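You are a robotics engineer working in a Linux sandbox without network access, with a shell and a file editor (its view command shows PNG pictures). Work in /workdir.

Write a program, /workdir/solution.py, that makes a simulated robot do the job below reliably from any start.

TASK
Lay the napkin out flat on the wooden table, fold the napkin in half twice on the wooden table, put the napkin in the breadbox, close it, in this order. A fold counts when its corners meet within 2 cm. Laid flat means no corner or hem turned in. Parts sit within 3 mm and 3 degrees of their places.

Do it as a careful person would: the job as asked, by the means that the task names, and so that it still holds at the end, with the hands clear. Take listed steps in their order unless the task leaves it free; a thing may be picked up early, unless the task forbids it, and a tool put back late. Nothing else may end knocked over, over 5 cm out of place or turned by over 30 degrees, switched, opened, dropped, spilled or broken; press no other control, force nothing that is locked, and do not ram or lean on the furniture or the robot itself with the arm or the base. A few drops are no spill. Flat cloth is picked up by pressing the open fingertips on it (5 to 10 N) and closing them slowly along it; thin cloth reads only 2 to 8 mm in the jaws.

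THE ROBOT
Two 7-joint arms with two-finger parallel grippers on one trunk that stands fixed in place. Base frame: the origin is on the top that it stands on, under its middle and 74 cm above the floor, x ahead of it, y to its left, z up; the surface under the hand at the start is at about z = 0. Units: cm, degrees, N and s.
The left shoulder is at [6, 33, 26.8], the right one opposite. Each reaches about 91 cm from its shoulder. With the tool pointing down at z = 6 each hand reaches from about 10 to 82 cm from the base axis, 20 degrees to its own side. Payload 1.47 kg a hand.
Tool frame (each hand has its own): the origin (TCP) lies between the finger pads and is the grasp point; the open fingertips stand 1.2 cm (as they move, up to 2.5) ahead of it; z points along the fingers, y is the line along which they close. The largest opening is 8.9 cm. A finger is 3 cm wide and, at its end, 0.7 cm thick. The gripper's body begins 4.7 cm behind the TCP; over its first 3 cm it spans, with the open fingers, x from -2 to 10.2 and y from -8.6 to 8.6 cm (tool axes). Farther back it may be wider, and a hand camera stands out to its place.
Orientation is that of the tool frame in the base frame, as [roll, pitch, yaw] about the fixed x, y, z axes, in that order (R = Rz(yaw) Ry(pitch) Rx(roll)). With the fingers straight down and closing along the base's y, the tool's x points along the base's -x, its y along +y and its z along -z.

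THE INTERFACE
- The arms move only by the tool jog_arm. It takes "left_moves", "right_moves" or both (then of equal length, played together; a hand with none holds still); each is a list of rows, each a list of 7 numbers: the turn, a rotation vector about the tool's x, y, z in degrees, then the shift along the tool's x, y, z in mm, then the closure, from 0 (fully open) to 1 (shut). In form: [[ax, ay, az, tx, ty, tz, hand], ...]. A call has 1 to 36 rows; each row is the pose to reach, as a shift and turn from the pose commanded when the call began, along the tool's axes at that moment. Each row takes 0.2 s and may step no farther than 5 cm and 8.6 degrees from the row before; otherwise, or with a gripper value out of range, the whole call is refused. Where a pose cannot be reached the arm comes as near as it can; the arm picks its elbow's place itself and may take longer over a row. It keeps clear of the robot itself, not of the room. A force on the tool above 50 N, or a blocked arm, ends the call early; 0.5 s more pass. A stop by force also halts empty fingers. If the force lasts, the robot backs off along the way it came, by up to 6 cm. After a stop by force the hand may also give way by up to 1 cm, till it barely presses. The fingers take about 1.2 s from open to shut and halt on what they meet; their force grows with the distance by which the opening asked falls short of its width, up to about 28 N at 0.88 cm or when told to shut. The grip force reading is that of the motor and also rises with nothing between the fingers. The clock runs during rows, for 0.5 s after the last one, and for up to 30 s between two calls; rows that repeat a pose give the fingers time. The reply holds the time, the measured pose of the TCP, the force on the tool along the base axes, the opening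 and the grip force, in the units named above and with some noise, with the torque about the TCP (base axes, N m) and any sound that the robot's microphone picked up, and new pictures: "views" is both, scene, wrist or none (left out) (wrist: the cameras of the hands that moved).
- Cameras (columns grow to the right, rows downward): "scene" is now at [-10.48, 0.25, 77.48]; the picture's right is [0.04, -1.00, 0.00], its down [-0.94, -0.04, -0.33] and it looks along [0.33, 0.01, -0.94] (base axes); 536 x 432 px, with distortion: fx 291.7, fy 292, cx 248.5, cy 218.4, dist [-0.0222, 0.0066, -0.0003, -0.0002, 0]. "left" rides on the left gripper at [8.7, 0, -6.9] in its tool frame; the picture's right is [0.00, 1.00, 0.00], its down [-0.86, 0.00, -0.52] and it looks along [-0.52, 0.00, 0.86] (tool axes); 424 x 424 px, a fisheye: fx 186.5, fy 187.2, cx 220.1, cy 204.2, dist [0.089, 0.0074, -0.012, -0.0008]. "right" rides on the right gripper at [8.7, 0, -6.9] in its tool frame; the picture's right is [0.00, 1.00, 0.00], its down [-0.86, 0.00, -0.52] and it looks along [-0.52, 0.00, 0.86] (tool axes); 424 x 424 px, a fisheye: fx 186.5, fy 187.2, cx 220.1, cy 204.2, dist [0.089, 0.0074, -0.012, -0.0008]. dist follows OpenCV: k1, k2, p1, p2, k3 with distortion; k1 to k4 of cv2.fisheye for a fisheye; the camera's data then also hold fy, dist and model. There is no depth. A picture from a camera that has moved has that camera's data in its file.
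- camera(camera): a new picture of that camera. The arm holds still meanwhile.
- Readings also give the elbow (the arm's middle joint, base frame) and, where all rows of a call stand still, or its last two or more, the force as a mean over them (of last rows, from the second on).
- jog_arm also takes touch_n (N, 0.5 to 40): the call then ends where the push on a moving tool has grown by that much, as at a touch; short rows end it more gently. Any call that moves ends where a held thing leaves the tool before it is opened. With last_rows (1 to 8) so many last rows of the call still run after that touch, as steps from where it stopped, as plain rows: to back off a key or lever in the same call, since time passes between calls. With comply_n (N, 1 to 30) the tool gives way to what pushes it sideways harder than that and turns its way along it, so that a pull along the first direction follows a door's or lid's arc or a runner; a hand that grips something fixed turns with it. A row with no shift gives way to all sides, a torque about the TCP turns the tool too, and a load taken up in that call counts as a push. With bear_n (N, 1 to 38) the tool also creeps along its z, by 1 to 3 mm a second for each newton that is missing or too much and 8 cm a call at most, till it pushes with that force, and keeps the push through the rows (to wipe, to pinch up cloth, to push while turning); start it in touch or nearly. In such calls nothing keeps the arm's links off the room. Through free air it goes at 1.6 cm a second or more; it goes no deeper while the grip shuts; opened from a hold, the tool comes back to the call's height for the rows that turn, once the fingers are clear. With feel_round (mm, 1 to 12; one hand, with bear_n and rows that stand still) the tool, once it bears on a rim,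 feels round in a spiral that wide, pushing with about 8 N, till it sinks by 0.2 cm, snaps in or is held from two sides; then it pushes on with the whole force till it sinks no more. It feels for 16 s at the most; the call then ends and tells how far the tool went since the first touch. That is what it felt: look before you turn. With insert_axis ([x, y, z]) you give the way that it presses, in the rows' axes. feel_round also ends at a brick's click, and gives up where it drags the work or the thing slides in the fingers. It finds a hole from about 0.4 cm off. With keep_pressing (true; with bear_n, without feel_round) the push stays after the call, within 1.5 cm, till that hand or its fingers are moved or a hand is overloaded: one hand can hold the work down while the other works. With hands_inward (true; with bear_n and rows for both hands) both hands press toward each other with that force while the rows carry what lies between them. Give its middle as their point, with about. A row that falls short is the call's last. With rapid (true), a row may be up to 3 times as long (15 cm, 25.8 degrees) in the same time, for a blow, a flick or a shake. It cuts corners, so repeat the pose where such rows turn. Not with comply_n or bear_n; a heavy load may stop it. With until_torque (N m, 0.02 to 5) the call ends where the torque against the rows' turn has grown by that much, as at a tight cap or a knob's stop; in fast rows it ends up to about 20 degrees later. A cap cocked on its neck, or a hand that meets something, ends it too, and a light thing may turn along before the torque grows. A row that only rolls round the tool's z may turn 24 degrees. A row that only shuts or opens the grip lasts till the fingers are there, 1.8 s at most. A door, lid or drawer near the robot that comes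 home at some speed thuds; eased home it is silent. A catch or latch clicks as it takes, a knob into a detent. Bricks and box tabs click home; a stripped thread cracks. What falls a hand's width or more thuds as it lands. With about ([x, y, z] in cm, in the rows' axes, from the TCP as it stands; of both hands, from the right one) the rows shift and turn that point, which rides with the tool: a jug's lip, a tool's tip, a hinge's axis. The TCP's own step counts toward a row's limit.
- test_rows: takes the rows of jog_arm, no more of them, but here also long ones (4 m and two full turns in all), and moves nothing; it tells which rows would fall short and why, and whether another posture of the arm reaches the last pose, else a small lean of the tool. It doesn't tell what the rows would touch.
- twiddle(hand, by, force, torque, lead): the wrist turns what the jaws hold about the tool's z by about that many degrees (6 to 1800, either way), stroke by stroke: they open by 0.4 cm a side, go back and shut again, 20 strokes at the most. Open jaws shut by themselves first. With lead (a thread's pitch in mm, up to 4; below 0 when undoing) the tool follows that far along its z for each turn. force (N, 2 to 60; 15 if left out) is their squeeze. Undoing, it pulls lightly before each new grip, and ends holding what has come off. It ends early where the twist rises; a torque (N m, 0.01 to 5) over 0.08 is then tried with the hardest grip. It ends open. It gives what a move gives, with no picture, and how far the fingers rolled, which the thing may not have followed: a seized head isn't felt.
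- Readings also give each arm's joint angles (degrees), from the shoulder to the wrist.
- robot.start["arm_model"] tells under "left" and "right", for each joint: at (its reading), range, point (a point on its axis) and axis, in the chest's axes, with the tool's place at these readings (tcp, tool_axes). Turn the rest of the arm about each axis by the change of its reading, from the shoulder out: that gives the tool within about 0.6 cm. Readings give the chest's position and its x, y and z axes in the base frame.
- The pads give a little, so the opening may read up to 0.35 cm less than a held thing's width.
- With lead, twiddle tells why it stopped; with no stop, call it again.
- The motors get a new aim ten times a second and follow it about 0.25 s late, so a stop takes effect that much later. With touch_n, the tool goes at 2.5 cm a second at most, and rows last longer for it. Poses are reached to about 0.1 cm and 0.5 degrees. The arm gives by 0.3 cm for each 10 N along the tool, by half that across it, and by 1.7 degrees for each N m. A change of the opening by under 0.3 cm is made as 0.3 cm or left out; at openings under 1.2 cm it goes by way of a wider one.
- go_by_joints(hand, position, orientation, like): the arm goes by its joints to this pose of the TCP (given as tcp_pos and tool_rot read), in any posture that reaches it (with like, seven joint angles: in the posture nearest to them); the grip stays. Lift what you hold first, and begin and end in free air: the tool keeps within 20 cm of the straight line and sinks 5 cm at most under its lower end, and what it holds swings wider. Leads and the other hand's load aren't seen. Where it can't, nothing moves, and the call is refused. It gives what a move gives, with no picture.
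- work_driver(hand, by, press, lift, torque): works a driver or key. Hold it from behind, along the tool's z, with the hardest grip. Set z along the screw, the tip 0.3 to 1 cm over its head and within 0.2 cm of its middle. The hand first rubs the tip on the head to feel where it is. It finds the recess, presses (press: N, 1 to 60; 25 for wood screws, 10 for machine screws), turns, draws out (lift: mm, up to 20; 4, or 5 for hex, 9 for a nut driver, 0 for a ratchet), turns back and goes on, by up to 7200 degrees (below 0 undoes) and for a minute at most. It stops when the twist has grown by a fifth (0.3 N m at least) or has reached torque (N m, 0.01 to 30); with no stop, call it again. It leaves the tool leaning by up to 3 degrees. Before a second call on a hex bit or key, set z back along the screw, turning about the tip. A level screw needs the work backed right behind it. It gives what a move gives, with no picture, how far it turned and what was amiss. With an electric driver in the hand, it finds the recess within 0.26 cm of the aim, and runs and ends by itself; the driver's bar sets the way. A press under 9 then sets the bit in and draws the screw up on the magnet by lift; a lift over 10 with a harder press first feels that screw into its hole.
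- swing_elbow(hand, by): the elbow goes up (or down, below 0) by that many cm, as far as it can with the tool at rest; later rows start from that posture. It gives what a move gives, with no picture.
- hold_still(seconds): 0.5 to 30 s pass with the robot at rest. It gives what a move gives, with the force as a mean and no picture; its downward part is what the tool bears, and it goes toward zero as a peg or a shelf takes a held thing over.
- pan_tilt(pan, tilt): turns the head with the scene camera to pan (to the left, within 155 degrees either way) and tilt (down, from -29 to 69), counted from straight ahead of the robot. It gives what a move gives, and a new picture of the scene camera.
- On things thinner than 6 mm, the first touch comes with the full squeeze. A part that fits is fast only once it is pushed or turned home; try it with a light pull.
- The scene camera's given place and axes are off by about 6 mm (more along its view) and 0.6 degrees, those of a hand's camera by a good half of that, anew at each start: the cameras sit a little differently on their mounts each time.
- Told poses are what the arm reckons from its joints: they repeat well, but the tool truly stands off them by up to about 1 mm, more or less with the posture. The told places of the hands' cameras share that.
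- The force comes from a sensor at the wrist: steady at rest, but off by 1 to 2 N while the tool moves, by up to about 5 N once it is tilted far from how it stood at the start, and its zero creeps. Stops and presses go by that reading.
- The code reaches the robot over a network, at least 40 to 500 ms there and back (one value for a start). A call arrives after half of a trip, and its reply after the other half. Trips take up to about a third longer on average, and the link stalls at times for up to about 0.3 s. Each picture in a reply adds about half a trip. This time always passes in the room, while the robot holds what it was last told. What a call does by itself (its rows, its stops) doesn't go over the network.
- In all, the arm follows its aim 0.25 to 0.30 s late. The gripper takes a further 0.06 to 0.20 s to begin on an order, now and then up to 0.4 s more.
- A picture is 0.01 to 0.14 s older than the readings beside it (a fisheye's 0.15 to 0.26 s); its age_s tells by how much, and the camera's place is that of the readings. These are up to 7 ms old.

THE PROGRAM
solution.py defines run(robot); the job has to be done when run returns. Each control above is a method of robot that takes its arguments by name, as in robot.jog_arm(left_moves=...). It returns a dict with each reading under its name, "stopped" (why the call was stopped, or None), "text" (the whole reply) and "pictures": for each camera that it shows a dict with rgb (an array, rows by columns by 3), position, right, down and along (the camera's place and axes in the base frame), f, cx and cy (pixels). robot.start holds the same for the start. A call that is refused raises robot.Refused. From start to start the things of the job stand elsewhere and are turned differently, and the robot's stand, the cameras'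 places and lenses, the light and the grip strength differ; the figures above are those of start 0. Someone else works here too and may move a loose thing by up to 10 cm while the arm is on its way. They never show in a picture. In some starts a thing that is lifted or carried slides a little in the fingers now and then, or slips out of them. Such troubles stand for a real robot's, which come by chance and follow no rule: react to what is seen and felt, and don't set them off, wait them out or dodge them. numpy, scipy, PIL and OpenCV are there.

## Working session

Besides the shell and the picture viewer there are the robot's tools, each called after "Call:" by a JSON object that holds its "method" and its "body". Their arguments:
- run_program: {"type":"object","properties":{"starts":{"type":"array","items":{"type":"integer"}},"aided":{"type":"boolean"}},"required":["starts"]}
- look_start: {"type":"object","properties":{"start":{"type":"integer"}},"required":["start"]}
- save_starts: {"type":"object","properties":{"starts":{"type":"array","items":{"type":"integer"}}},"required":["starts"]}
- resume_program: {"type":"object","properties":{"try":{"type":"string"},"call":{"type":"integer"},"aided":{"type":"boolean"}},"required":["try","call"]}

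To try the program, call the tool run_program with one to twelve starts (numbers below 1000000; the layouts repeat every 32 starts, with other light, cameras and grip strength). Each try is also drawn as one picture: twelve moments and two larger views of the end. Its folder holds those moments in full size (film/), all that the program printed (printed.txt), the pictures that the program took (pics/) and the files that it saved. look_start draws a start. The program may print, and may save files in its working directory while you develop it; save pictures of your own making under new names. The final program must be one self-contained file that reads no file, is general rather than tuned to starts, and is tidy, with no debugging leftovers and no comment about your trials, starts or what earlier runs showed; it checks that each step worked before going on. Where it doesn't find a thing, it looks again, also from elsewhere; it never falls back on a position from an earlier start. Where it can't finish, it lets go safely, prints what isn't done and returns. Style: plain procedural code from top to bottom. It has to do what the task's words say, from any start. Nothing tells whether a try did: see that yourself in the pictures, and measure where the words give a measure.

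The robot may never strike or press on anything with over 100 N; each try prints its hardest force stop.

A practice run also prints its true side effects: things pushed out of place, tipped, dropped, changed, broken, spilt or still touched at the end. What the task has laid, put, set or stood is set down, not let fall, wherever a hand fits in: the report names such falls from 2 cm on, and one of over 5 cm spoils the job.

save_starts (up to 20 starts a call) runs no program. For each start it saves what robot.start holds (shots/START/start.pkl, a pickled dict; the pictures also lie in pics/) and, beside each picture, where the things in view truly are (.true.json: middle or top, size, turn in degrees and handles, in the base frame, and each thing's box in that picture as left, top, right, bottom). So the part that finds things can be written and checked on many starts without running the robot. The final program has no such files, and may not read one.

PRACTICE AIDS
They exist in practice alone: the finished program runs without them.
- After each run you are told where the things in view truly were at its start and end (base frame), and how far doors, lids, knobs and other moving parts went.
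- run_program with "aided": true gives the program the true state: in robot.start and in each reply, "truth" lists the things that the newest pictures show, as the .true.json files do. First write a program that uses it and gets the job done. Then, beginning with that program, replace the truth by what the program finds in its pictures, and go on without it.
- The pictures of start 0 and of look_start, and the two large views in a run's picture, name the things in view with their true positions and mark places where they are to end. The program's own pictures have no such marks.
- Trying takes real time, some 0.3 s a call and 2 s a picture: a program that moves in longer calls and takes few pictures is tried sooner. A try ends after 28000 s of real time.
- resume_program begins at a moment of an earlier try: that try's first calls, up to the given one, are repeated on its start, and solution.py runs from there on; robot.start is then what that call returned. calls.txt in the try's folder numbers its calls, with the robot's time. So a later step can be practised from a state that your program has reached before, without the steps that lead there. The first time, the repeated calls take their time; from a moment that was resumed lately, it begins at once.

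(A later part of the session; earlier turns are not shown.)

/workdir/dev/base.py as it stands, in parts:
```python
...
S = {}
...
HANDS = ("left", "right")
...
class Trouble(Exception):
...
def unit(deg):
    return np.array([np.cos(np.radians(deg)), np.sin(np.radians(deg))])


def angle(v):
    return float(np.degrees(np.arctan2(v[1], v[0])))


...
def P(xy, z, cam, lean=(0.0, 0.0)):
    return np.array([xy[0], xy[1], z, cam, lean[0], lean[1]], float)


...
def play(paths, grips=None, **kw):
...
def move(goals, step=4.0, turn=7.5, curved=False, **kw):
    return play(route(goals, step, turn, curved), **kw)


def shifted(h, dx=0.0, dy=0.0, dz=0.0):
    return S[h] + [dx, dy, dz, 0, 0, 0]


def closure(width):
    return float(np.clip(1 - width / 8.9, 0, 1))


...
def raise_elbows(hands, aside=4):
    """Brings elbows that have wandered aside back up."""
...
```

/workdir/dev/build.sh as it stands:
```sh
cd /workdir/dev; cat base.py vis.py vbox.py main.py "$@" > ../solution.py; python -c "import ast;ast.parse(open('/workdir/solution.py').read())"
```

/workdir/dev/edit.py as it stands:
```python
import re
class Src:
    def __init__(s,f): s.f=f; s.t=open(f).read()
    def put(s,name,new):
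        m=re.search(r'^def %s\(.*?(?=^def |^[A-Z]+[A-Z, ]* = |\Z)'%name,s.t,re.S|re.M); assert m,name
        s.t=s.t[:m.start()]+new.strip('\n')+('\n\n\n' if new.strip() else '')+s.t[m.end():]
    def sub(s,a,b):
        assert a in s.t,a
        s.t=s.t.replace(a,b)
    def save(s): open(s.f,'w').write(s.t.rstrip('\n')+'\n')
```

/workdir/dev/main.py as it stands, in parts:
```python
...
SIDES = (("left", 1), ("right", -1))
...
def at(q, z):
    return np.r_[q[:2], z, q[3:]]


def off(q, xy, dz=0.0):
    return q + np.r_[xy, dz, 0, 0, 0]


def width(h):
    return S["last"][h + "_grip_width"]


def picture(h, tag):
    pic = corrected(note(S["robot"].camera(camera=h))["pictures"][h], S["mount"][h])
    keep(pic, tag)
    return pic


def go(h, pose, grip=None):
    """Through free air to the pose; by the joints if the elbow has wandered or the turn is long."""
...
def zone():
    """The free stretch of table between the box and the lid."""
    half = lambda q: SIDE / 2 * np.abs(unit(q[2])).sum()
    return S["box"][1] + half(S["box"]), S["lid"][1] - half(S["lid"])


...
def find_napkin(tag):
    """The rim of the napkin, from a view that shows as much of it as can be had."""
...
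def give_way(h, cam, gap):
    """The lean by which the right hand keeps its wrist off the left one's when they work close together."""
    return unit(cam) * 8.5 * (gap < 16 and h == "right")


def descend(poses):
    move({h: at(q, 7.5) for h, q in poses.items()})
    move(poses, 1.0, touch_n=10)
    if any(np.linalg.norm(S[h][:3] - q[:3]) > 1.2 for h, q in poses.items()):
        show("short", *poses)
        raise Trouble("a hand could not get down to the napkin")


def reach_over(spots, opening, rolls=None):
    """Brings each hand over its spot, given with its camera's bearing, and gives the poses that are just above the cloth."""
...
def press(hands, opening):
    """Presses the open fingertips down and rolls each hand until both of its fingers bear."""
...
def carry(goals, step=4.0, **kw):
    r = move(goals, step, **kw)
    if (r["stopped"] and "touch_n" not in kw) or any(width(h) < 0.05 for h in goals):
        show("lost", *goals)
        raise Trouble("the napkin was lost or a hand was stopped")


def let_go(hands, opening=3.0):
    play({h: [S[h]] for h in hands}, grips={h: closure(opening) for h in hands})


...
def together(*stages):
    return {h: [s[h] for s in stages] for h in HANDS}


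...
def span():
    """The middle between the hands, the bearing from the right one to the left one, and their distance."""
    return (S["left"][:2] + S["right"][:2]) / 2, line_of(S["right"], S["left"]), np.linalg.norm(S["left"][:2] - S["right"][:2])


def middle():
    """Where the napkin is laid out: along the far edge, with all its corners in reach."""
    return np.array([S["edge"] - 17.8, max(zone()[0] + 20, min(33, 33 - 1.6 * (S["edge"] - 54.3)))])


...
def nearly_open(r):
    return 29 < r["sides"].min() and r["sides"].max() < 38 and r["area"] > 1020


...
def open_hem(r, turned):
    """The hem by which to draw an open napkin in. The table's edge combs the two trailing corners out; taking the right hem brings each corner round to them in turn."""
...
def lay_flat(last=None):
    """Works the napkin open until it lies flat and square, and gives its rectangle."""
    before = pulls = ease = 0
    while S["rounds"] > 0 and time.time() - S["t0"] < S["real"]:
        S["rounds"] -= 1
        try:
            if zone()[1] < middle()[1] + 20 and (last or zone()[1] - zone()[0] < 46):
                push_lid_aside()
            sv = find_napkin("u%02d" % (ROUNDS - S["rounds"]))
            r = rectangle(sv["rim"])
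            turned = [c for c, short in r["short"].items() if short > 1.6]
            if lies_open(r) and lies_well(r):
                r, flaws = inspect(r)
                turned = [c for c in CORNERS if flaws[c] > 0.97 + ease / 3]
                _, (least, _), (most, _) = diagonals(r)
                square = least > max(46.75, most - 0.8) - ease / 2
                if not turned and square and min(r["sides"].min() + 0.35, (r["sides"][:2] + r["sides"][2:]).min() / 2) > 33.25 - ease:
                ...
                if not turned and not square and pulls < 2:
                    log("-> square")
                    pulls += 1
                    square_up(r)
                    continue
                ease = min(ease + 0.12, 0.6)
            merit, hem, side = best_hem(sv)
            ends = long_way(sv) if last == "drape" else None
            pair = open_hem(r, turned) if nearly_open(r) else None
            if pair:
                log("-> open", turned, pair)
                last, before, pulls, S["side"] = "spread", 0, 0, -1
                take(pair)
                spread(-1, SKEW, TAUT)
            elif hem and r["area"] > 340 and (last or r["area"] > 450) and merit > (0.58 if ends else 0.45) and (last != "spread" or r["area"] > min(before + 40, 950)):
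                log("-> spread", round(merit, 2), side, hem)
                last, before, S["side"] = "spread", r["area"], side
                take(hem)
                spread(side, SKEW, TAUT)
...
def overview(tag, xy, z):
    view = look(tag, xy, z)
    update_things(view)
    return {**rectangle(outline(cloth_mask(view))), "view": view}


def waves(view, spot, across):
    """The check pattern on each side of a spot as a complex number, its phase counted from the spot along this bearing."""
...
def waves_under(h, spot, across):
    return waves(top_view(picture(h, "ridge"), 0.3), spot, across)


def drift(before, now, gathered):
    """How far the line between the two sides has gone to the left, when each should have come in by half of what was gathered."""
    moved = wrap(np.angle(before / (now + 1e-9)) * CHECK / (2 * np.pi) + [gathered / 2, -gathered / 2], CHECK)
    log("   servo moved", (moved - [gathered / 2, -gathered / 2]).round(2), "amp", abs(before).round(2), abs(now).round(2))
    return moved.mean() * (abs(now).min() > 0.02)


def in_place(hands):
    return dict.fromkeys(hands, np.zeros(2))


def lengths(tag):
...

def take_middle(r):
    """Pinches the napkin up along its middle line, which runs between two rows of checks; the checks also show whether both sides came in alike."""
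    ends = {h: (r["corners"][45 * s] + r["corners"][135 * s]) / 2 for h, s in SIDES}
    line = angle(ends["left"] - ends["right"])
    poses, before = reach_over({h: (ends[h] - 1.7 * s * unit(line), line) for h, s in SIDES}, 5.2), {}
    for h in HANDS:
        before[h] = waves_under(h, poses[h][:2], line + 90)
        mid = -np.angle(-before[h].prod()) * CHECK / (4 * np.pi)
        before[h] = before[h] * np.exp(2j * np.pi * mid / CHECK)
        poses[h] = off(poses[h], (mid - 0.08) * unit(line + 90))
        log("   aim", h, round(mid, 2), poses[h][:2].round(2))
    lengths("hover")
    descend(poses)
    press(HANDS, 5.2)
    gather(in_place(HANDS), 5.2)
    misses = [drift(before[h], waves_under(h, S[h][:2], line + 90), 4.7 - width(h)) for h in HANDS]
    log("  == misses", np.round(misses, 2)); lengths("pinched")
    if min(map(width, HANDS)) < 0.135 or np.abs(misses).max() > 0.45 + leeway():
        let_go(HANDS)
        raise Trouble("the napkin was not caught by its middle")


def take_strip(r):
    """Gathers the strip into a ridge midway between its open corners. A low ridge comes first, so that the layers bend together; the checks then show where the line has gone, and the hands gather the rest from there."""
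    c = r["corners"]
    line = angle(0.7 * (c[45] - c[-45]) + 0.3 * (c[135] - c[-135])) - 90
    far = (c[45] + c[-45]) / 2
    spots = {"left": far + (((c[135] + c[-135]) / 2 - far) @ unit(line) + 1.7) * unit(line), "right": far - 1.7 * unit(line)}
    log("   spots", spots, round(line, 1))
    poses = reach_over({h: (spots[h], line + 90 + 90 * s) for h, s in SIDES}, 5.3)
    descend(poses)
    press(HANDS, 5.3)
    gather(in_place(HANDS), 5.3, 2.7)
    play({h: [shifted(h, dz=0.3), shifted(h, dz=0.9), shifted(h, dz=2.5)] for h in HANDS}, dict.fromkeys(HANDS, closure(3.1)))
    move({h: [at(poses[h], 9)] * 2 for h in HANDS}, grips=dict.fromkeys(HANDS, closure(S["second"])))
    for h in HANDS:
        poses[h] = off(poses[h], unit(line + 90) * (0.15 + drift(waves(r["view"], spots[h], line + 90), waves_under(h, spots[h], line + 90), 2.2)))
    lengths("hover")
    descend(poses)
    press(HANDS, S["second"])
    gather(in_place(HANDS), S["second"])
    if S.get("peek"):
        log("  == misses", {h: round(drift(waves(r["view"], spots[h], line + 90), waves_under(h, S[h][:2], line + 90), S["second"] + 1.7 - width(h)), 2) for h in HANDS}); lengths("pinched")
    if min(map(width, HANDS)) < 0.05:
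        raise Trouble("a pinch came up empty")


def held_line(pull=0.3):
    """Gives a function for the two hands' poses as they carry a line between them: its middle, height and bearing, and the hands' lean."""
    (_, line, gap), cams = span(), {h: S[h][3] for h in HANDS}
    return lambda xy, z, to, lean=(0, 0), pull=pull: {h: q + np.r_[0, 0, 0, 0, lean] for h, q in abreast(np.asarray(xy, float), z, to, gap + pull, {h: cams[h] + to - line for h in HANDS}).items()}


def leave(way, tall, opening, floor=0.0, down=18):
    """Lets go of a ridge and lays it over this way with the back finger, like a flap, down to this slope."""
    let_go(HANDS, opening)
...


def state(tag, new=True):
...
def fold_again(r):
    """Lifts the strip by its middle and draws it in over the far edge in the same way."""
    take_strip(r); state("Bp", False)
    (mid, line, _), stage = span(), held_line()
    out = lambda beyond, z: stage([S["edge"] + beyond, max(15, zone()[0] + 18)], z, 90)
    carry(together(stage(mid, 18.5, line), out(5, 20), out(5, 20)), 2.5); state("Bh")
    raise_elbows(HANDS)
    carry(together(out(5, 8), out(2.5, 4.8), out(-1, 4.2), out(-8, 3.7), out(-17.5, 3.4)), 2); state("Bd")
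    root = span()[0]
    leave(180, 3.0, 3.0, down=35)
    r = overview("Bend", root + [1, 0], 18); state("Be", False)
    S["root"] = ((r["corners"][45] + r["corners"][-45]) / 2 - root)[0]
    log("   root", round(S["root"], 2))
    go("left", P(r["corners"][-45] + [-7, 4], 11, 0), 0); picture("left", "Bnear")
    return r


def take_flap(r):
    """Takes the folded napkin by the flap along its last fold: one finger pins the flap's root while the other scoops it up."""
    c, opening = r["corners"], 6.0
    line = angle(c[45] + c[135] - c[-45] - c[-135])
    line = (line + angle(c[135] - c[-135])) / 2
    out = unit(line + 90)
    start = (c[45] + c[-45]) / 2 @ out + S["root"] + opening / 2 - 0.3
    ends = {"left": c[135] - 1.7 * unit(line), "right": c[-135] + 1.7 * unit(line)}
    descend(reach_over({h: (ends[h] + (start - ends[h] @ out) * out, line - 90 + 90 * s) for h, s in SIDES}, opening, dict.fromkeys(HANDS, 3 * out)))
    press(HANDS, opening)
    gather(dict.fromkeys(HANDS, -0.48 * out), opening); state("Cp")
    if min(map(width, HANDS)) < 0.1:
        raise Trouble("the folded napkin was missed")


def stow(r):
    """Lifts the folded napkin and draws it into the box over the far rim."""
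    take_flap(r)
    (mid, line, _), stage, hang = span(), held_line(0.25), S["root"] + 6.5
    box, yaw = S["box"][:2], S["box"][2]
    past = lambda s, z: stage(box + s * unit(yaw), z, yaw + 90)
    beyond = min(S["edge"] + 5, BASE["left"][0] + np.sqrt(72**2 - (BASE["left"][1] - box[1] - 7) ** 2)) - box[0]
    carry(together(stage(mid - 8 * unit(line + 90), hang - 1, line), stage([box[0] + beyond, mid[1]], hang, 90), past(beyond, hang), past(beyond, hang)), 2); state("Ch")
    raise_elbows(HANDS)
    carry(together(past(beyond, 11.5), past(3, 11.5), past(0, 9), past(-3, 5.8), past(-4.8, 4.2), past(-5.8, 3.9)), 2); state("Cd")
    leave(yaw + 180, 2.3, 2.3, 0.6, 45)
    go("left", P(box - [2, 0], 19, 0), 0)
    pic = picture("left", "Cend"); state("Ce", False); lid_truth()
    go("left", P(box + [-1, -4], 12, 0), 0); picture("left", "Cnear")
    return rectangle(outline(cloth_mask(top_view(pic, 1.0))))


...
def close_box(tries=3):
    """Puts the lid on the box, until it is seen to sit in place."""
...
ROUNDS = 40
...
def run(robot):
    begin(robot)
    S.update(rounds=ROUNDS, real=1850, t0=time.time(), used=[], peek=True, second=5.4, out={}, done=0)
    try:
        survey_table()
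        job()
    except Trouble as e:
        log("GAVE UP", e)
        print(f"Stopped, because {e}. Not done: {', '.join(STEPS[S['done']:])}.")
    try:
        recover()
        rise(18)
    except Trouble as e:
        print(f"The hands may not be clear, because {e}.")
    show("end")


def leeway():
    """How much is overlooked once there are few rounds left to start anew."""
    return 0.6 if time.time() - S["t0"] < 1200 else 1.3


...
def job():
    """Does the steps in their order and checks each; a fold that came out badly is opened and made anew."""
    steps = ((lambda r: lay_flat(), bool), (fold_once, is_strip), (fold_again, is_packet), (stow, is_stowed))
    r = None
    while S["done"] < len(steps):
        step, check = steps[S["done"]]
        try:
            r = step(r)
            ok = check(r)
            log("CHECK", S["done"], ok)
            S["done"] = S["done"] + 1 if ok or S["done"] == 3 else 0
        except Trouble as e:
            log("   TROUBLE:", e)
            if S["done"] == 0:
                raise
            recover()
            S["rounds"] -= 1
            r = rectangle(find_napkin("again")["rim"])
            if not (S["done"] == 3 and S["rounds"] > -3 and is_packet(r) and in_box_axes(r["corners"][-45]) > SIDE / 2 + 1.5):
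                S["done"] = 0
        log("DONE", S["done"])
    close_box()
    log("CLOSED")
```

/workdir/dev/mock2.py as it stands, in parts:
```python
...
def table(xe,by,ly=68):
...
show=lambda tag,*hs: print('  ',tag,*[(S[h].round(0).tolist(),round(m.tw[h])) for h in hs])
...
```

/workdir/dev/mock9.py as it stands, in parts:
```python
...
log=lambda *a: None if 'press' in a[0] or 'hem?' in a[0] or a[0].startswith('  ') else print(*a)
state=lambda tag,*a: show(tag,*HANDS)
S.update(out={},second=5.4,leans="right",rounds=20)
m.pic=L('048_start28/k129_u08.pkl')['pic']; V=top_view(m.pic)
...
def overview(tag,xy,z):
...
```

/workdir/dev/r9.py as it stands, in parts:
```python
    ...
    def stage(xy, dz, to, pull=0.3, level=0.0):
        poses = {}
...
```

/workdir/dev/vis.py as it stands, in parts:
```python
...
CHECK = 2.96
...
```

```bash
cd /workdir/dev; cp main.py main_v14.py; cat > /tmp/e3.py <<'E'
from edit import Src
s=Src('main.py')
s.put('gather','''
def gather(drifts, start, end=0.0, roll=(0.0, 0.0)):
    """Closes the pressed fingers along the cloth, or opens them; each hand drifts so far for each cm that it closes, and rolls this way to keep a finger that is off the cloth down on the table."""
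    for _ in range(3):
        widths = np.r_[np.linspace(start, end, int(abs(start - end) / 0.5) + 2)[1:], end]
        leans = np.outer(np.minimum(11 / (widths + 0.7), 6) - min(11 / (start + 0.7), 6), roll)
        paths = {h: [S[h] + np.r_[drift * (start - w) + 0.042 * lean, 0, 0, lean] for w, lean in zip(widths, leans)] for h, drift in drifts.items()}
        if not play(paths, {h: [closure(w) for w in widths] for h in drifts}, bear_n=8)["stopped"]:
            break
        start = min(map(width, drifts))
    show("gathered", *drifts)
''')
s.put('take_middle','''
def middle_of(found):
    """How far to the left the napkin's middle line runs, which lies between two rows of checks."""
    return -np.angle(-found.prod()) * CHECK / (4 * np.pi)


def take_middle(r):
    """Pinches the napkin up along its middle line; the checks show whether both sides came in alike."""
    ends = {h: (r["corners"][45 * s] + r["corners"][135 * s]) / 2 for h, s in SIDES}
    line = angle(ends["left"] - ends["right"])
    poses, before = reach_over({h: (ends[h] - 1.7 * s * unit(line), line) for h, s in SIDES}, 5.2), {}
    for h in HANDS:
        before[h] = waves_under(h, poses[h][:2], line + 90)
        mid = middle_of(before[h])
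        before[h] = before[h] * np.exp(2j * np.pi * mid / CHECK)
        poses[h] = off(poses[h], (mid - 0.1) * unit(line + 90))
        log("   aim", h, round(mid, 2), poses[h][:2].round(2))
    lengths("hover")
    descend(poses)
    press(HANDS, 5.2)
    gather(in_place(HANDS), 5.2)
    misses = [drift(before[h], waves_under(h, S[h][:2], line + 90), 4.7 - width(h)) for h in HANDS]
    log("  == misses", np.round(misses, 2)); lengths("pinched")
    if min(map(width, HANDS)) < 0.135 or np.abs(misses).max() > 0.45 + leeway():
        let_go(HANDS)
        raise Trouble("the napkin was not caught by its middle")
''')
s.put('take_strip','''
def propped():
    """Whether the top of the ridge props the right hand's jaws open; the inner layer would then drop out."""
    return width("right") > 0.85


def take_strip(r):
    """Gathers the strip into a ridge midway between its open corners, and near the upper layer's middle. A low ridge comes first, so that the layers bend together; the checks then show where the line has gone, and the hands gather the rest from there."""
    c = r["corners"]
    line = angle(0.7 * (c[45] - c[-45]) + 0.3 * (c[135] - c[-135])) - 90
    far, across = (c[45] + c[-45]) / 2, unit(line + 90)
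    spots = {"left": far + (((c[135] + c[-135]) / 2 - far) @ unit(line) + 1.7) * unit(line), "right": far - 1.7 * unit(line)}
    upper = {h: middle_of(waves(r["view"], spots[h], line + 90)) - 0.12 for h in HANDS}
    rest = {"left": 0.4 * upper["left"], "right": np.clip(upper["right"], -0.2, 0.2)}
    spots = {h: spots[h] + (upper[h] - rest[h]) * across for h in HANDS}
    log("  == upper", np.round(list(upper.values()), 2))
    gone = lambda h, xy, gathered: drift(waves(r["view"], spots[h], line + 90), waves_under(h, xy, line + 90), gathered)
    poses = reach_over({h: (spots[h], line + 90 + 90 * s) for h, s in SIDES}, 5.3)
    descend(poses)
    press(HANDS, 5.3)
    gather(in_place(HANDS), 5.3, 2.7)
    play({h: [shifted(h, dz=0.3), shifted(h, dz=0.9), shifted(h, dz=2.5)] for h in HANDS}, dict.fromkeys(HANDS, closure(3.1)))
    move({h: [at(poses[h], 9)] * 2 for h in HANDS}, grips=dict.fromkeys(HANDS, closure(5.4)))
    poses = {h: off(poses[h], across * (0.15 + gone(h, spots[h], 2.2))) for h in HANDS}
    lengths("hover")
    descend(poses)
    press(HANDS, 5.4)
    gather(in_place(HANDS), 5.4)
    log("  == misses", [round(gone(h, S[h][:2], 7.1 - width(h)), 2) for h in HANDS]); lengths("pinched")
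    if propped():
        h = "right"
        shift = 0.55 * np.sign(rest[h] + gone(h, S[h][:2], 7.1 - width(h)))
        let_go([h], 1.7)
        play({h: [shifted(h, dz=0.9)] * 2})
        play({h: [off(S[h], shift * across)] * 3}, {h: closure(2.9)})
        press([h], 2.9)
        gather(in_place([h]), 2.9)
        log("  == regathered", shift); lengths("pinched"); picture(h, "regather")
    if min(map(width, HANDS)) < 0.05:
        raise Trouble("a pinch came up empty")
''')
s.put('take_flap','''
def scoop(h, pose, out, opening):
    """One finger pins the flap's root while the other scoops the flap up; if that props the right hand's jaws open, it bites deeper."""
    descend({h: pose})
    for again in (False, True):
        press([h], opening)
        gather({h: (0.08 * again - 0.48) * out}, opening, roll=out)
        log("  == scoop", h, again, width(h))
        if again or h == "left" or not propped():
            break
        gather({h: -0.48 * out}, width(h), 3.0, out)
        move({h: [shifted(h, dz=1.5), off(pose, -0.7 * out, 1.2)]}, 1.5, grips={h: closure(3.0)})
        let_go([h], opening)
    if width(h) < 0.1:
        raise Trouble("the folded napkin was missed")


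def take_flap(r):
    """Takes the folded napkin by the flap along its last fold, one hand after the other, so that each can stand upright for it."""
    c, opening = r["corners"], 6.0
    line = angle(c[45] + c[135] - c[-45] - c[-135])
    line = (line + angle(c[135] - c[-135])) / 2
    out = unit(line + 90)
    start = (c[45] + c[-45]) / 2 @ out + S["root"] + opening / 2 - 0.6
    ends = {"left": c[135] - 1.7 * unit(line), "right": c[-135] + 1.9 * unit(line)}
    poses = reach_over({h: (ends[h] + (start - ends[h] @ out) * out, line - 90 + 90 * s) for h, s in SIDES}, opening, dict.fromkeys(HANDS, 2.3 * out))
    aside = np.r_[0, 0, 0, 0, give_way("right", line - 180, 0)]
    move({"left": off(S["left"], 6 * unit(line)), "right": S["right"] - aside})
    scoop("right", poses["right"] - aside, out, opening)
    if S.get("peek"):
        picture("right", "Cr")
    move({"left": at(poses["left"], 9), "right": off(S["right"] + aside, -0.36 * unit(line), 0.3)})
    scoop("left", poses["left"], out, opening); state("Cp")


def retake(r):
    take_flap(r)
    (mid, line, _), stage = span(), held_line()
    out = lambda beyond, z: stage([S["edge"] + beyond, max(15, zone()[0] + 18)], z, 90)
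    carry(together(stage(mid - 8 * unit(line + 90), 19.5, line), out(5, 20), out(5, 20)), 2); state("Ch"); picture("right", "Chr")
    raise_elbows(HANDS)
    carry(together(out(5, 8), out(2.5, 4.8), out(-1, 4.2), out(-8, 3.7), out(-17.5, 3.4)), 2)
    root = span()[0]
    leave(180, 3.0, 3.0, down=35)
    r = overview("Bend", root + [1, 0], 18); state("Be", False)
    S["root"] = ((r["corners"][45] + r["corners"][-45]) / 2 - root)[0]
    log("   root", round(S["root"], 2))
    return r
''')
s.sub('''    go("left", P(box + [-1, -4], 12, 0), 0); picture("left", "Cnear")
''','')
s.sub('''    go("left", P(r["corners"][-45] + [-7, 4], 11, 0), 0); picture("left", "Bnear")
''','')
s.sub('''    take_flap(r)
    (mid, line, _), stage, hang = span()''','''    if time.time() - S["t0"] < 1650:
        r = retake(r)
    take_flap(r)
    (mid, line, _), stage, hang = span()''')
s.sub('state("Ch")\n    raise_elbows(HANDS)\n    carry(together(past','state("Ch"); picture("right", "Chr")\n    raise_elbows(HANDS)\n    carry(together(past')
s.sub('real=1850','real=1480')
s.sub('return 0.6 if time.time() - S["t0"] < 1200 else 1.3','return 1.5')
s.sub('before = pulls = ease = 0','before, pulls, ease = 0, 1, 0.4')
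s.sub('''            S["done"] = S["done"] + 1 if ok or S["done"] == 3 else 0''','''            S["done"] = S["done"] + 1 if ok else 0''')
s.sub('''    close_box()
    log("CLOSED")''','''    log("STOWED")''')
s.sub('''            sv = find_napkin("u%02d" % (ROUNDS - S["rounds"]))''','''            sv = find_napkin("u%02d" % (ROUNDS - S["rounds"]))''')
s.sub('''    while S["rounds"] > 0 and time.time() - S["t0"] < S["real"]:
        S["rounds"] -= 1''','''    while S["rounds"] > 0 and time.time() - S["t0"] < S["real"] + 170 * nearly:
        S["rounds"] -= 1''')
s.sub('before, pulls, ease = 0, 1, 0.4','before, pulls, ease, nearly = 0, 1, 0.4, False')
s.sub('''            pair = open_hem(r, turned) if nearly_open(r) else None
''','''            pair = open_hem(r, turned) if nearly_open(r) else None
            nearly = r["area"] > 850 and time.time() - S["t0"] < S["real"] - 100
''')
s.save()
E
PYTHONPATH=/workdir/dev python /tmp/e3.py; sh build.sh; cat mock2.py | head -90; cd /tmp/m; sed -i 's/^S.update(out={}/S.update(t0=time.time(),out={}/' /workdir/dev/mock9.py; python /workdir/dev/mock9.py | tail -32
```

```text
src=open('/workdir/dev/mock.py').read().split("S['rounds'],S['used']")[0].replace("r<23 or r>77","r<19 or r>75")
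exec(src)
S.update(mount={h:np.zeros(3) for h in HANDS},rounds=7,used=[],out={})
def table(xe,by,ly=68):
    S.update(edge=xe,box=np.array([xe-16,by,0.]),lid=np.array([xe-15,ly,0.])); print('=======',xe,by,middle())
def square(c,yaw=0,a=16.8,b=16.8):
    R=np.array([unit(yaw),unit(yaw+90)]).T
    return {'corners':{o:np.array(c)+R@(np.sign(unit(o))*[a,b]) for o in (45,135,-135,-45)},'yaw':yaw,'short':{o:0.4 for o in (45,135,-135,-45)}}
show=lambda tag,*hs: print('  ',tag,*[(S[h].round(0).tolist(),round(m.tw[h])) for h in hs])
find_again=lambda tag,t,o:t

if __name__=='__main__':
  for xe,by in ((54.3,-14),(59.3,-9)):
    table(xe,by)
    for way,sk in ((0,{"left": 68, "right": 45}),(180,{"left": 45, "right": 68})):
        take_side(square(middle()),way,sk); spread(sk); unpinch(HANDS)
    fold_once(square(middle()))
    fold_again(square([xe-21,by+12+15.4],0,16.8,8.4))
   gathered ([42.0, 22.0, 3.0, 90.0, -7.0, 0.0], 107)
   Cp ([42.0, 22.0, 3.0, 90.0, -7.0, 0.0], 107) ([42.0, 8.0, 4.0, -90.0, -7.0, -8.0], -138)
   Ch ([64.0, 22.0, 20.0, 90.0, -0.0, -0.0], 101) ([64.0, 8.0, 20.0, -90.0, -10.0, -15.0], -124)
   Be ([43.0, 15.0, 18.0, 0.0, -0.0, 0.0], 26) ([44.0, -30.0, 22.0, -45.0, 0.0, 0.0], -50)
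   gathered ([42.0, 8.0, 3.0, -90.0, -7.0, -0.0], -139)
   gathered ([42.0, 22.0, 3.0, 90.0, -7.0, 0.0], 107)
   Cp ([42.0, 22.0, 3.0, 90.0, -7.0, 0.0], 107) ([42.0, 8.0, 4.0, -90.0, -7.0, -8.0], -138)
   Ch ([62.0, -12.0, 22.0, 90.0, -11.0, 9.0], 128) ([62.0, -26.0, 22.0, -90.0, -0.0, -8.0], -97)
   Cd ([38.0, -12.0, 4.0, 90.0, -0.0, 0.0], 145) ([37.0, -26.0, 4.0, -90.0, 0.0, -8.0], -102)
   Ce ([41.0, -19.0, 19.0, 0.0, -0.0, 0.0], 56) ([36.0, -54.0, 22.0, -45.0, 0.0, 0.0], -10)
======= 54.3 -9 [36.5 33. ]
True
   Ah ([60.0, 39.0, 22.0, 90.0, -0.0, 0.0], 84) ([60.0, 8.0, 22.0, 90.0, -4.0, -3.0], 53)
   Ad ([40.0, 43.0, 3.0, 56.0, -0.0, 0.0], 40) ([23.0, 17.0, 3.0, 56.0, -0.0, -0.0], -15)
   Ae ([36.0, 27.0, 26.0, -0.0, 0.0, -0.0], 11) ([44.0, -30.0, 22.0, -45.0, -0.0, -0.0], -50)
   gathered ([31.0, 31.0, 3.0, 146.0, 0.0, 0.0], 152) ([42.0, 22.0, 3.0, -34.0, 7.0, -5.0], -91)
   gathered ([31.0, 31.0, 3.0, 146.0, 0.0, 0.0], 151) ([42.0, 22.0, 3.0, -34.0, 7.0, -5.0], -91)
   Bp ([31.0, 31.0, 3.0, 146.0, 0.0, 0.0], 151) ([42.0, 22.0, 3.0, -34.0, 7.0, -5.0], -91)
   Bh ([59.0, 28.0, 20.0, 92.0, 0.0, 0.0], 98) ([59.0, 14.0, 20.0, -88.0, -8.0, -16.0], -128)
   Bd ([37.0, 28.0, 3.0, 92.0, -0.0, -0.0], 101) ([37.0, 14.0, 3.0, -88.0, 0.0, -8.0], -144)
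   Be ([38.0, 21.0, 18.0, 0.0, -0.0, 0.0], 21) ([44.0, -30.0, 22.0, -45.0, 0.0, 0.0], -50)
   gathered ([37.0, 14.0, 3.0, -90.0, -7.0, -0.0], -147)
   gathered ([37.0, 28.0, 3.0, 90.0, -7.0, -0.0], 99)
   Cp ([37.0, 28.0, 3.0, 90.0, -7.0, -0.0], 99) ([37.0, 14.0, 4.0, -90.0, -7.0, -8.0], -146)
   Ch ([59.0, 28.0, 20.0, 90.0, -0.0, -0.0], 95) ([59.0, 14.0, 20.0, -90.0, -8.0, -16.0], -130)
   Be ([38.0, 21.0, 18.0, 0.0, -0.0, 0.0], 21) ([44.0, -30.0, 22.0, -45.0, 0.0, 0.0], -50)
   gathered ([37.0, 14.0, 3.0, -90.0, -7.0, -0.0], -147)
   gathered ([37.0, 28.0, 3.0, 90.0, -7.0, -0.0], 99)
   Cp ([37.0, 28.0, 3.0, 90.0, -7.0, -0.0], 99) ([37.0, 14.0, 4.0, -90.0, -7.0, -8.0], -146)
   Ch ([59.0, -2.0, 22.0, 90.0, -0.0, -0.0], 123) ([59.0, -16.0, 22.0, -90.0, -0.0, -8.0], -108)
   Cd ([33.0, -2.0, 4.0, 90.0, -0.0, -0.0], 143) ([32.0, -16.0, 4.0, -90.0, 0.0, -8.0], -123)
   Ce ([36.0, -9.0, 19.0, 0.0, -0.0, 0.0], 54) ([36.0, -54.0, 22.0, -45.0, 0.0, 0.0], -10)
```

```bash
cd /workdir; wc -l solution.py dev/base.py dev/vis.py dev/vbox.py dev/main.py; cmp <(cat dev/base.py dev/vis.py dev/vbox.py dev/main.py) solution.py && echo same; grep -n "real=\|def job\|def run\|def leeway\|def retake" dev/main.py
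```

```text
  1610 solution.py
   237 dev/base.py
   163 dev/vis.py
   139 dev/vbox.py
  1071 dev/main.py
  3220 total
same
845:def retake(r):
1008:def run(robot):
1010:    S.update(rounds=ROUNDS, real=1480, t0=time.time(), used=[], peek=True, second=5.4, out={}, done=0)
1025:def leeway():
1050:def job():
```

Call:
{"method": "run_program", "body": {"starts": [0,8,14,15,16,18,21,22,33,39,13,56], "aided": true}}

```text
start 0: the program ran to its end; ended at 250 s after 117 calls; force stops 0; side effects: none; picture: runs/059_start0/film.png
truly, at the start (base frame, cm): napkin middle [7.6, 58.5, 1.8], its own corners [[5.6, 62.8, 0.1], [13.8, 66.0, 1.2], [14.9, 55.0, 0.4], [-1.5, 51.3, 0.1]], 27% lying open; wooden table top [15.3, 16.0, 0.0], turned -90.0 degrees; breadbox inside top [38.3, -14.0, 0.6], turned 90.0 degrees; breadbox lid middle [39.3, 58.0, 2.1], turned 90.0 degrees; breadbox middle [38.3, -14.0, 2.5], turned 90.0 degrees
truly, at the end (base frame, cm): napkin middle [40.6, 32.4, 0.3], its own corners [[22.6, 47.3, 1.4], [29.2, 18.5, 0.1], [51.0, 19.0, 0.3], [55.1, 50.8, 0.4]], 87% lying open; wooden table top [15.3, 16.0, 0.0], turned -90.0 degrees; breadbox inside top [38.3, -14.0, 0.6], turned 90.0 degrees; breadbox lid middle [44.7, 66.9, 2.1], turned 90.0 degrees; breadbox middle [38.3, -14.0, 2.5], turned 90.0 degrees
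Stopped, because the napkin would not lie flat. Not done: laying the napkin flat, the first fold, the second fold, putting it in the breadbox, closing the breadbox.

start 8: the program ran to its end; ended at 437 s after 204 calls; force stops 0; side effects: none; picture: runs/059_start8/film.png
truly, at the start (base frame, cm): napkin middle [15.6, 60.9, 1.7], its own corners [[13.1, 63.4, 0.1], [19.9, 69.5, 0.8], [25.3, 55.9, 0.1], [6.4, 52.1, 0.1]], 29% lying open; wooden table top [20.3, 21.0, 0.0], turned -90.0 degrees; breadbox inside top [43.3, -9.0, 0.6], turned 90.0 degrees; breadbox lid middle [44.3, 63.0, 2.1], turned 90.0 degrees; breadbox middle [43.3, -9.0, 2.5], turned 90.0 degrees
truly, at the end (base frame, cm): napkin middle [44.0, -8.8, 0.9], its own corners [[50.6, -18.3, 0.7], [52.4, -16.4, 0.9], [52.3, -16.2, 0.8], [52.4, -16.2, 0.7]], 26% lying open; wooden table top [20.3, 21.0, 0.0], turned -90.0 degrees; breadbox inside top [43.3, -9.0, 0.6], turned 90.0 degrees; breadbox lid middle [44.3, 63.0, 2.1], turned 90.0 degrees; breadbox middle [43.3, -9.0, 2.5], turned 90.0 degrees

start 14: the program ran to its end; ended at 232 s after 110 calls; force stops 0; side effects: none; picture: runs/059_start14/film.png
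truly, at the start (base frame, cm): napkin middle [10.2, 51.8, 2.0], its own corners [[5.7, 55.5, 0.1], [15.2, 59.0, 0.6], [15.6, 43.3, 0.1], [2.4, 44.3, 0.1]], 21% lying open; wooden table top [15.3, 11.0, 0.0], turned -90.0 degrees; breadbox inside top [38.3, -19.0, 0.6], turned 90.0 degrees; breadbox lid middle [39.3, 53.0, 2.1], turned 90.0 degrees; breadbox middle [38.3, -19.0, 2.5], turned 90.0 degrees
truly, at the end (base frame, cm): napkin middle [37.2, 32.8, 0.1], its own corners [[53.4, 50.2, 0.9], [53.9, 16.0, 0.1], [20.7, 18.9, 0.1], [19.2, 48.5, 0.1]], 94% lying open; wooden table top [15.3, 11.0, 0.0], turned -90.0 degrees; breadbox inside top [38.3, -19.0, 0.6], turned 90.0 degrees; breadbox lid middle [39.3, 66.8, 2.1], turned 90.0 degrees; breadbox middle [38.3, -19.0, 2.5], turned 90.0 degrees
Stopped, because the napkin would not lie flat. Not done: laying the napkin flat, the first fold, the second fold, putting it in the breadbox, closing the breadbox.

start 15: the program ran to its end; ended at 300 s after 148 calls; force stops 0; side effects: none; picture: runs/059_start15/film.png
truly, at the start (base frame, cm): napkin middle [10.2, 57.0, 1.8], its own corners [[6.9, 60.3, 0.1], [15.3, 65.3, 1.0], [20.1, 52.5, 0.1], [3.6, 47.0, 0.1]], 24% lying open; wooden table top [15.3, 16.0, 0.0], turned -90.0 degrees; breadbox inside top [38.3, -14.0, 0.6], turned 90.0 degrees; breadbox lid middle [39.3, 58.0, 2.1], turned 90.0 degrees; breadbox middle [38.3, -14.0, 2.5], turned 90.0 degrees
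truly, at the end (base frame, cm): napkin middle [35.5, 33.6, 0.1], its own corners [[53.1, 17.0, 0.1], [18.8, 16.3, 0.5], [19.4, 49.7, 0.1], [51.9, 50.6, 0.1]], 96% lying open; wooden table top [15.3, 16.0, 0.0], turned -90.0 degrees; breadbox inside top [38.3, -14.0, 0.6], turned 90.0 degrees; breadbox lid middle [44.0, 66.9, 2.1], turned 90.0 degrees; breadbox middle [38.3, -14.0, 2.5], turned 90.0 degrees
Stopped, because the napkin would not lie flat. Not done: laying the napkin flat, the first fold, the second fold, putting it in the breadbox, closing the breadbox.

start 16: the program ran to its end; ended at 311 s after 140 calls; force stops 0; side effects: none; picture: runs/059_start16/film.png
truly, at the start (base frame, cm): napkin middle [7.5, 61.0, 2.0], its own corners [[4.6, 64.9, 0.1], [14.2, 67.1, 0.9], [21.3, 54.9, 0.1], [-0.9, 55.6, 0.1]], 26% lying open; wooden table top [15.3, 21.0, 0.0], turned -90.0 degrees; breadbox inside top [38.3, -9.0, 0.6], turned 90.0 degrees; breadbox lid middle [39.3, 63.0, 2.1], turned 90.0 degrees; breadbox middle [38.3, -9.0, 2.5], turned 90.0 degrees
truly, at the end (base frame, cm): napkin middle [36.0, 33.7, 0.1], its own corners [[19.7, 17.8, 0.1], [53.4, 17.4, 0.1], [52.5, 51.6, 0.1], [18.3, 49.1, 0.3]], 97% lying open; wooden table top [15.3, 21.0, 0.0], turned -90.0 degrees; breadbox inside top [38.3, -9.0, 0.6], turned 90.0 degrees; breadbox lid middle [39.3, 66.5, 2.1], turned 90.0 degrees; breadbox middle [38.3, -9.0, 2.5], turned 90.0 degrees
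Stopped, because the napkin would not lie flat. Not done: laying the napkin flat, the first fold, the second fold, putting it in the breadbox, closing the breadbox.

start 18: the program ran to its end; ended at 211 s after 104 calls; force stops 0; side effects: none; picture: runs/059_start18/film.png
truly, at the start (base frame, cm): napkin middle [18.7, 63.4, 1.8], its own corners [[16.2, 66.3, 0.1], [23.5, 71.9, 0.6], [27.0, 60.1, 0.1], [12.8, 53.8, 0.1]], 20% lying open; wooden table top [20.3, 21.0, 0.0], turned -90.0 degrees; breadbox inside top [43.3, -9.0, 0.6], turned 90.0 degrees; breadbox lid middle [45.9, 60.3, 2.1], turned 90.0 degrees; breadbox middle [43.3, -9.0, 2.5], turned 90.0 degrees
truly, at the end (base frame, cm): napkin middle [39.1, 19.5, 0.5], its own corners [[41.7, 29.5, 0.1], [24.1, 11.0, 0.8], [44.2, 28.3, 0.2], [60.6, 25.9, 0.1]], 52% lying open; wooden table top [20.3, 21.0, 0.0], turned -90.0 degrees; breadbox inside top [43.3, -9.0, 0.6], turned 90.0 degrees; breadbox lid middle [45.9, 60.3, 2.1], turned 90.0 degrees; breadbox middle [43.3, -9.0, 2.5], turned 90.0 degrees
Stopped, because the napkin would not lie flat. Not done: laying the napkin flat, the first fold, the second fold, putting it in the breadbox, closing the breadbox.

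start 21: the program ran to its end; ended at 201 s after 95 calls; force stops 0; side effects: none; picture: runs/059_start21/film.png
truly, at the start (base frame, cm): napkin middle [7.3, 54.8, 2.0], its own corners [[5.6, 57.8, 0.1], [13.1, 62.3, 0.9], [15.1, 47.9, 0.1], [-5.1, 48.2, 0.1]], 31% lying open; wooden table top [15.3, 11.0, 0.0], turned -90.0 degrees; breadbox inside top [38.3, -19.0, 0.6], turned 90.0 degrees; breadbox lid middle [39.3, 53.0, 2.1], turned 90.0 degrees; breadbox middle [38.3, -19.0, 2.5], turned 90.0 degrees
truly, at the end (base frame, cm): napkin middle [30.6, 4.9, 0.7], its own corners [[39.9, 20.0, 0.1], [18.6, -1.5, 2.6], [15.2, -0.2, 0.5], [41.9, 9.9, 0.2]], 28% lying open; wooden table top [15.3, 11.0, 0.0], turned -90.0 degrees; breadbox inside top [38.3, -19.0, 0.6], turned 90.0 degrees; breadbox lid middle [39.4, 66.6, 2.1], turned 90.0 degrees; breadbox middle [38.3, -19.0, 2.5], turned 90.0 degrees
Stopped, because the napkin would not lie flat. Not done: laying the napkin flat, the first fold, the second fold, putting it in the breadbox, closing the breadbox.

start 22: the program ran to its end; ended at 235 s after 113 calls; force stops 0; side effects: none; picture: runs/059_start22/film.png
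truly, at the start (base frame, cm): napkin middle [18.7, 63.4, 1.8], its own corners [[16.2, 66.3, 0.1], [23.5, 71.9, 0.6], [27.0, 60.1, 0.1], [12.8, 53.8, 0.1]], 20% lying open; wooden table top [20.3, 21.0, 0.0], turned -90.0 degrees; breadbox inside top [43.3, -9.0, 0.6], turned 90.0 degrees; breadbox lid middle [46.3, 63.5, 2.1], turned 2.0 degrees; breadbox middle [43.3, -9.0, 2.5], turned 90.0 degrees
truly, at the end (base frame, cm): napkin middle [42.5, 25.2, 0.1], its own corners [[26.2, 8.5, 1.7], [25.3, 42.2, 0.1], [59.6, 42.2, 0.1], [59.1, 8.4, 0.6]], 99% lying open; wooden table top [20.3, 21.0, 0.0], turned -90.0 degrees; breadbox inside top [43.3, -9.0, 0.6], turned 90.0 degrees; breadbox lid middle [46.3, 63.5, 2.1], turned 2.0 degrees; breadbox middle [43.3, -9.0, 2.5], turned 90.0 degrees
Stopped, because the napkin would not lie flat. Not done: laying the napkin flat, the first fold, the second fold, putting it in the breadbox, closing the breadbox.

start 33: the program ran to its end; ended at 401 s after 212 calls; force stops 0; side effects: none; picture: runs/059_start33/film.png
truly, at the start (base frame, cm): napkin middle [13.9, 54.2, 1.9], its own corners [[11.4, 57.4, 0.1], [19.8, 62.3, 1.0], [26.4, 51.9, 0.1], [7.9, 45.8, 0.1]], 25% lying open; wooden table top [20.3, 16.0, 0.0], turned -90.0 degrees; breadbox inside top [43.3, -14.0, 0.6], turned 90.0 degrees; breadbox lid middle [46.6, 62.4, 2.1], turned 98.0 degrees; breadbox middle [43.3, -14.0, 2.5], turned 90.0 degrees
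truly, at the end (base frame, cm): napkin middle [43.5, -14.2, 1.1], its own corners [[52.5, -21.5, 1.2], [50.0, -23.3, 0.9], [52.4, -22.0, 0.9], [49.8, -22.4, 0.8]], 24% lying open; wooden table top [20.3, 16.0, 0.0], turned -90.0 degrees; breadbox inside top [43.2, -14.0, 0.6], turned 90.0 degrees; breadbox lid middle [46.6, 62.4, 2.1], turned 98.0 degrees; breadbox middle [43.2, -14.0, 2.5], turned 90.0 degrees

start 39: the program ran to its end; ended at 234 s after 110 calls; force stops 0; side effects: none; picture: runs/059_start39/film.png
truly, at the start (base frame, cm): napkin middle [13.2, 55.5, 2.0], its own corners [[10.0, 58.5, 0.1], [17.7, 64.1, 0.6], [24.0, 53.2, 0.1], [2.6, 47.1, 0.1]], 27% lying open; wooden table top [20.3, 16.0, 0.0], turned -90.0 degrees; breadbox inside top [43.3, -14.0, 0.6], turned 90.0 degrees; breadbox lid middle [45.2, 66.3, 2.1], turned -89.0 degrees; breadbox middle [43.3, -14.0, 2.5], turned 90.0 degrees
truly, at the end (base frame, cm): napkin middle [30.2, 26.1, 0.3], its own corners [[24.4, 8.2, 1.3], [40.7, 28.9, 0.1], [29.4, 45.5, 0.1], [48.4, 25.6, 0.9]], 55% lying open; wooden table top [20.3, 16.0, 0.0], turned -90.0 degrees; breadbox inside top [43.3, -14.0, 0.6], turned 90.0 degrees; breadbox lid middle [45.2, 66.3, 2.1], turned -89.0 degrees; breadbox middle [43.3, -14.0, 2.5], turned 90.0 degrees
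Stopped, because the napkin would not lie flat. Not done: laying the napkin flat, the first fold, the second fold, putting it in the breadbox, closing the breadbox.

start 13: the program ran to its end; ended at 168 s after 83 calls; force stops 0; side effects: none; picture: runs/059_start13/film.png
truly, at the start (base frame, cm): napkin middle [14.5, 60.0, 2.0], its own corners [[11.3, 63.0, 0.1], [18.8, 68.9, 0.1], [21.8, 60.1, 0.1], [8.9, 51.7, 0.1]], 22% lying open; wooden table top [20.3, 16.0, 0.0], turned -90.0 degrees; breadbox inside top [43.3, -14.0, 0.6], turned 90.0 degrees; breadbox lid middle [44.3, 58.0, 2.1], turned 90.0 degrees; breadbox middle [43.3, -14.0, 2.5], turned 90.0 degrees
truly, at the end (base frame, cm): napkin middle [30.5, 29.5, 0.7], its own corners [[32.8, 10.4, 1.9], [45.3, 22.8, 0.1], [37.7, 45.2, 0.7], [30.6, 40.4, 2.6]], 41% lying open; wooden table top [20.3, 16.0, 0.0], turned -90.0 degrees; breadbox inside top [43.3, -14.0, 0.6], turned 90.0 degrees; breadbox lid middle [44.3, 58.0, 2.1], turned 90.0 degrees; breadbox middle [43.3, -14.0, 2.5], turned 90.0 degrees
Stopped, because the napkin would not lie flat. Not done: laying the napkin flat, the first fold, the second fold, putting it in the breadbox, closing the breadbox.

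start 56: the program ran to its end; ended at 272 s after 127 calls; force stops 0; side effects: none; picture: runs/059_start56/film.png
truly, at the start (base frame, cm): napkin middle [15.5, 63.2, 1.9], its own corners [[12.5, 66.2, 0.1], [19.7, 70.9, 1.8], [24.3, 60.9, 0.1], [6.8, 54.2, 0.1]], 23% lying open; wooden table top [20.3, 16.0, 0.0], turned -90.0 degrees; breadbox inside top [43.3, -14.0, 0.6], turned 90.0 degrees; breadbox lid middle [44.3, 58.0, 2.1], turned 90.0 degrees; breadbox middle [43.3, -14.0, 2.5], turned 90.0 degrees
truly, at the end (base frame, cm): napkin middle [41.9, 27.1, 0.1], its own corners [[28.0, 40.6, 0.7], [57.0, 45.9, 0.1], [60.3, 11.6, 0.0], [28.5, 11.6, 0.1]], 96% lying open; wooden table top [20.3, 16.0, 0.0], turned -90.0 degrees; breadbox inside top [43.3, -14.0, 0.6], turned 90.0 degrees; breadbox lid middle [44.3, 58.0, 2.1], turned 90.0 degrees; breadbox middle [43.3, -14.0, 2.5], turned 90.0 degrees
Stopped, because the napkin would not lie flat. Not done: laying the napkin flat, the first fold, the second fold, putting it in the breadbox, closing the breadbox.
```

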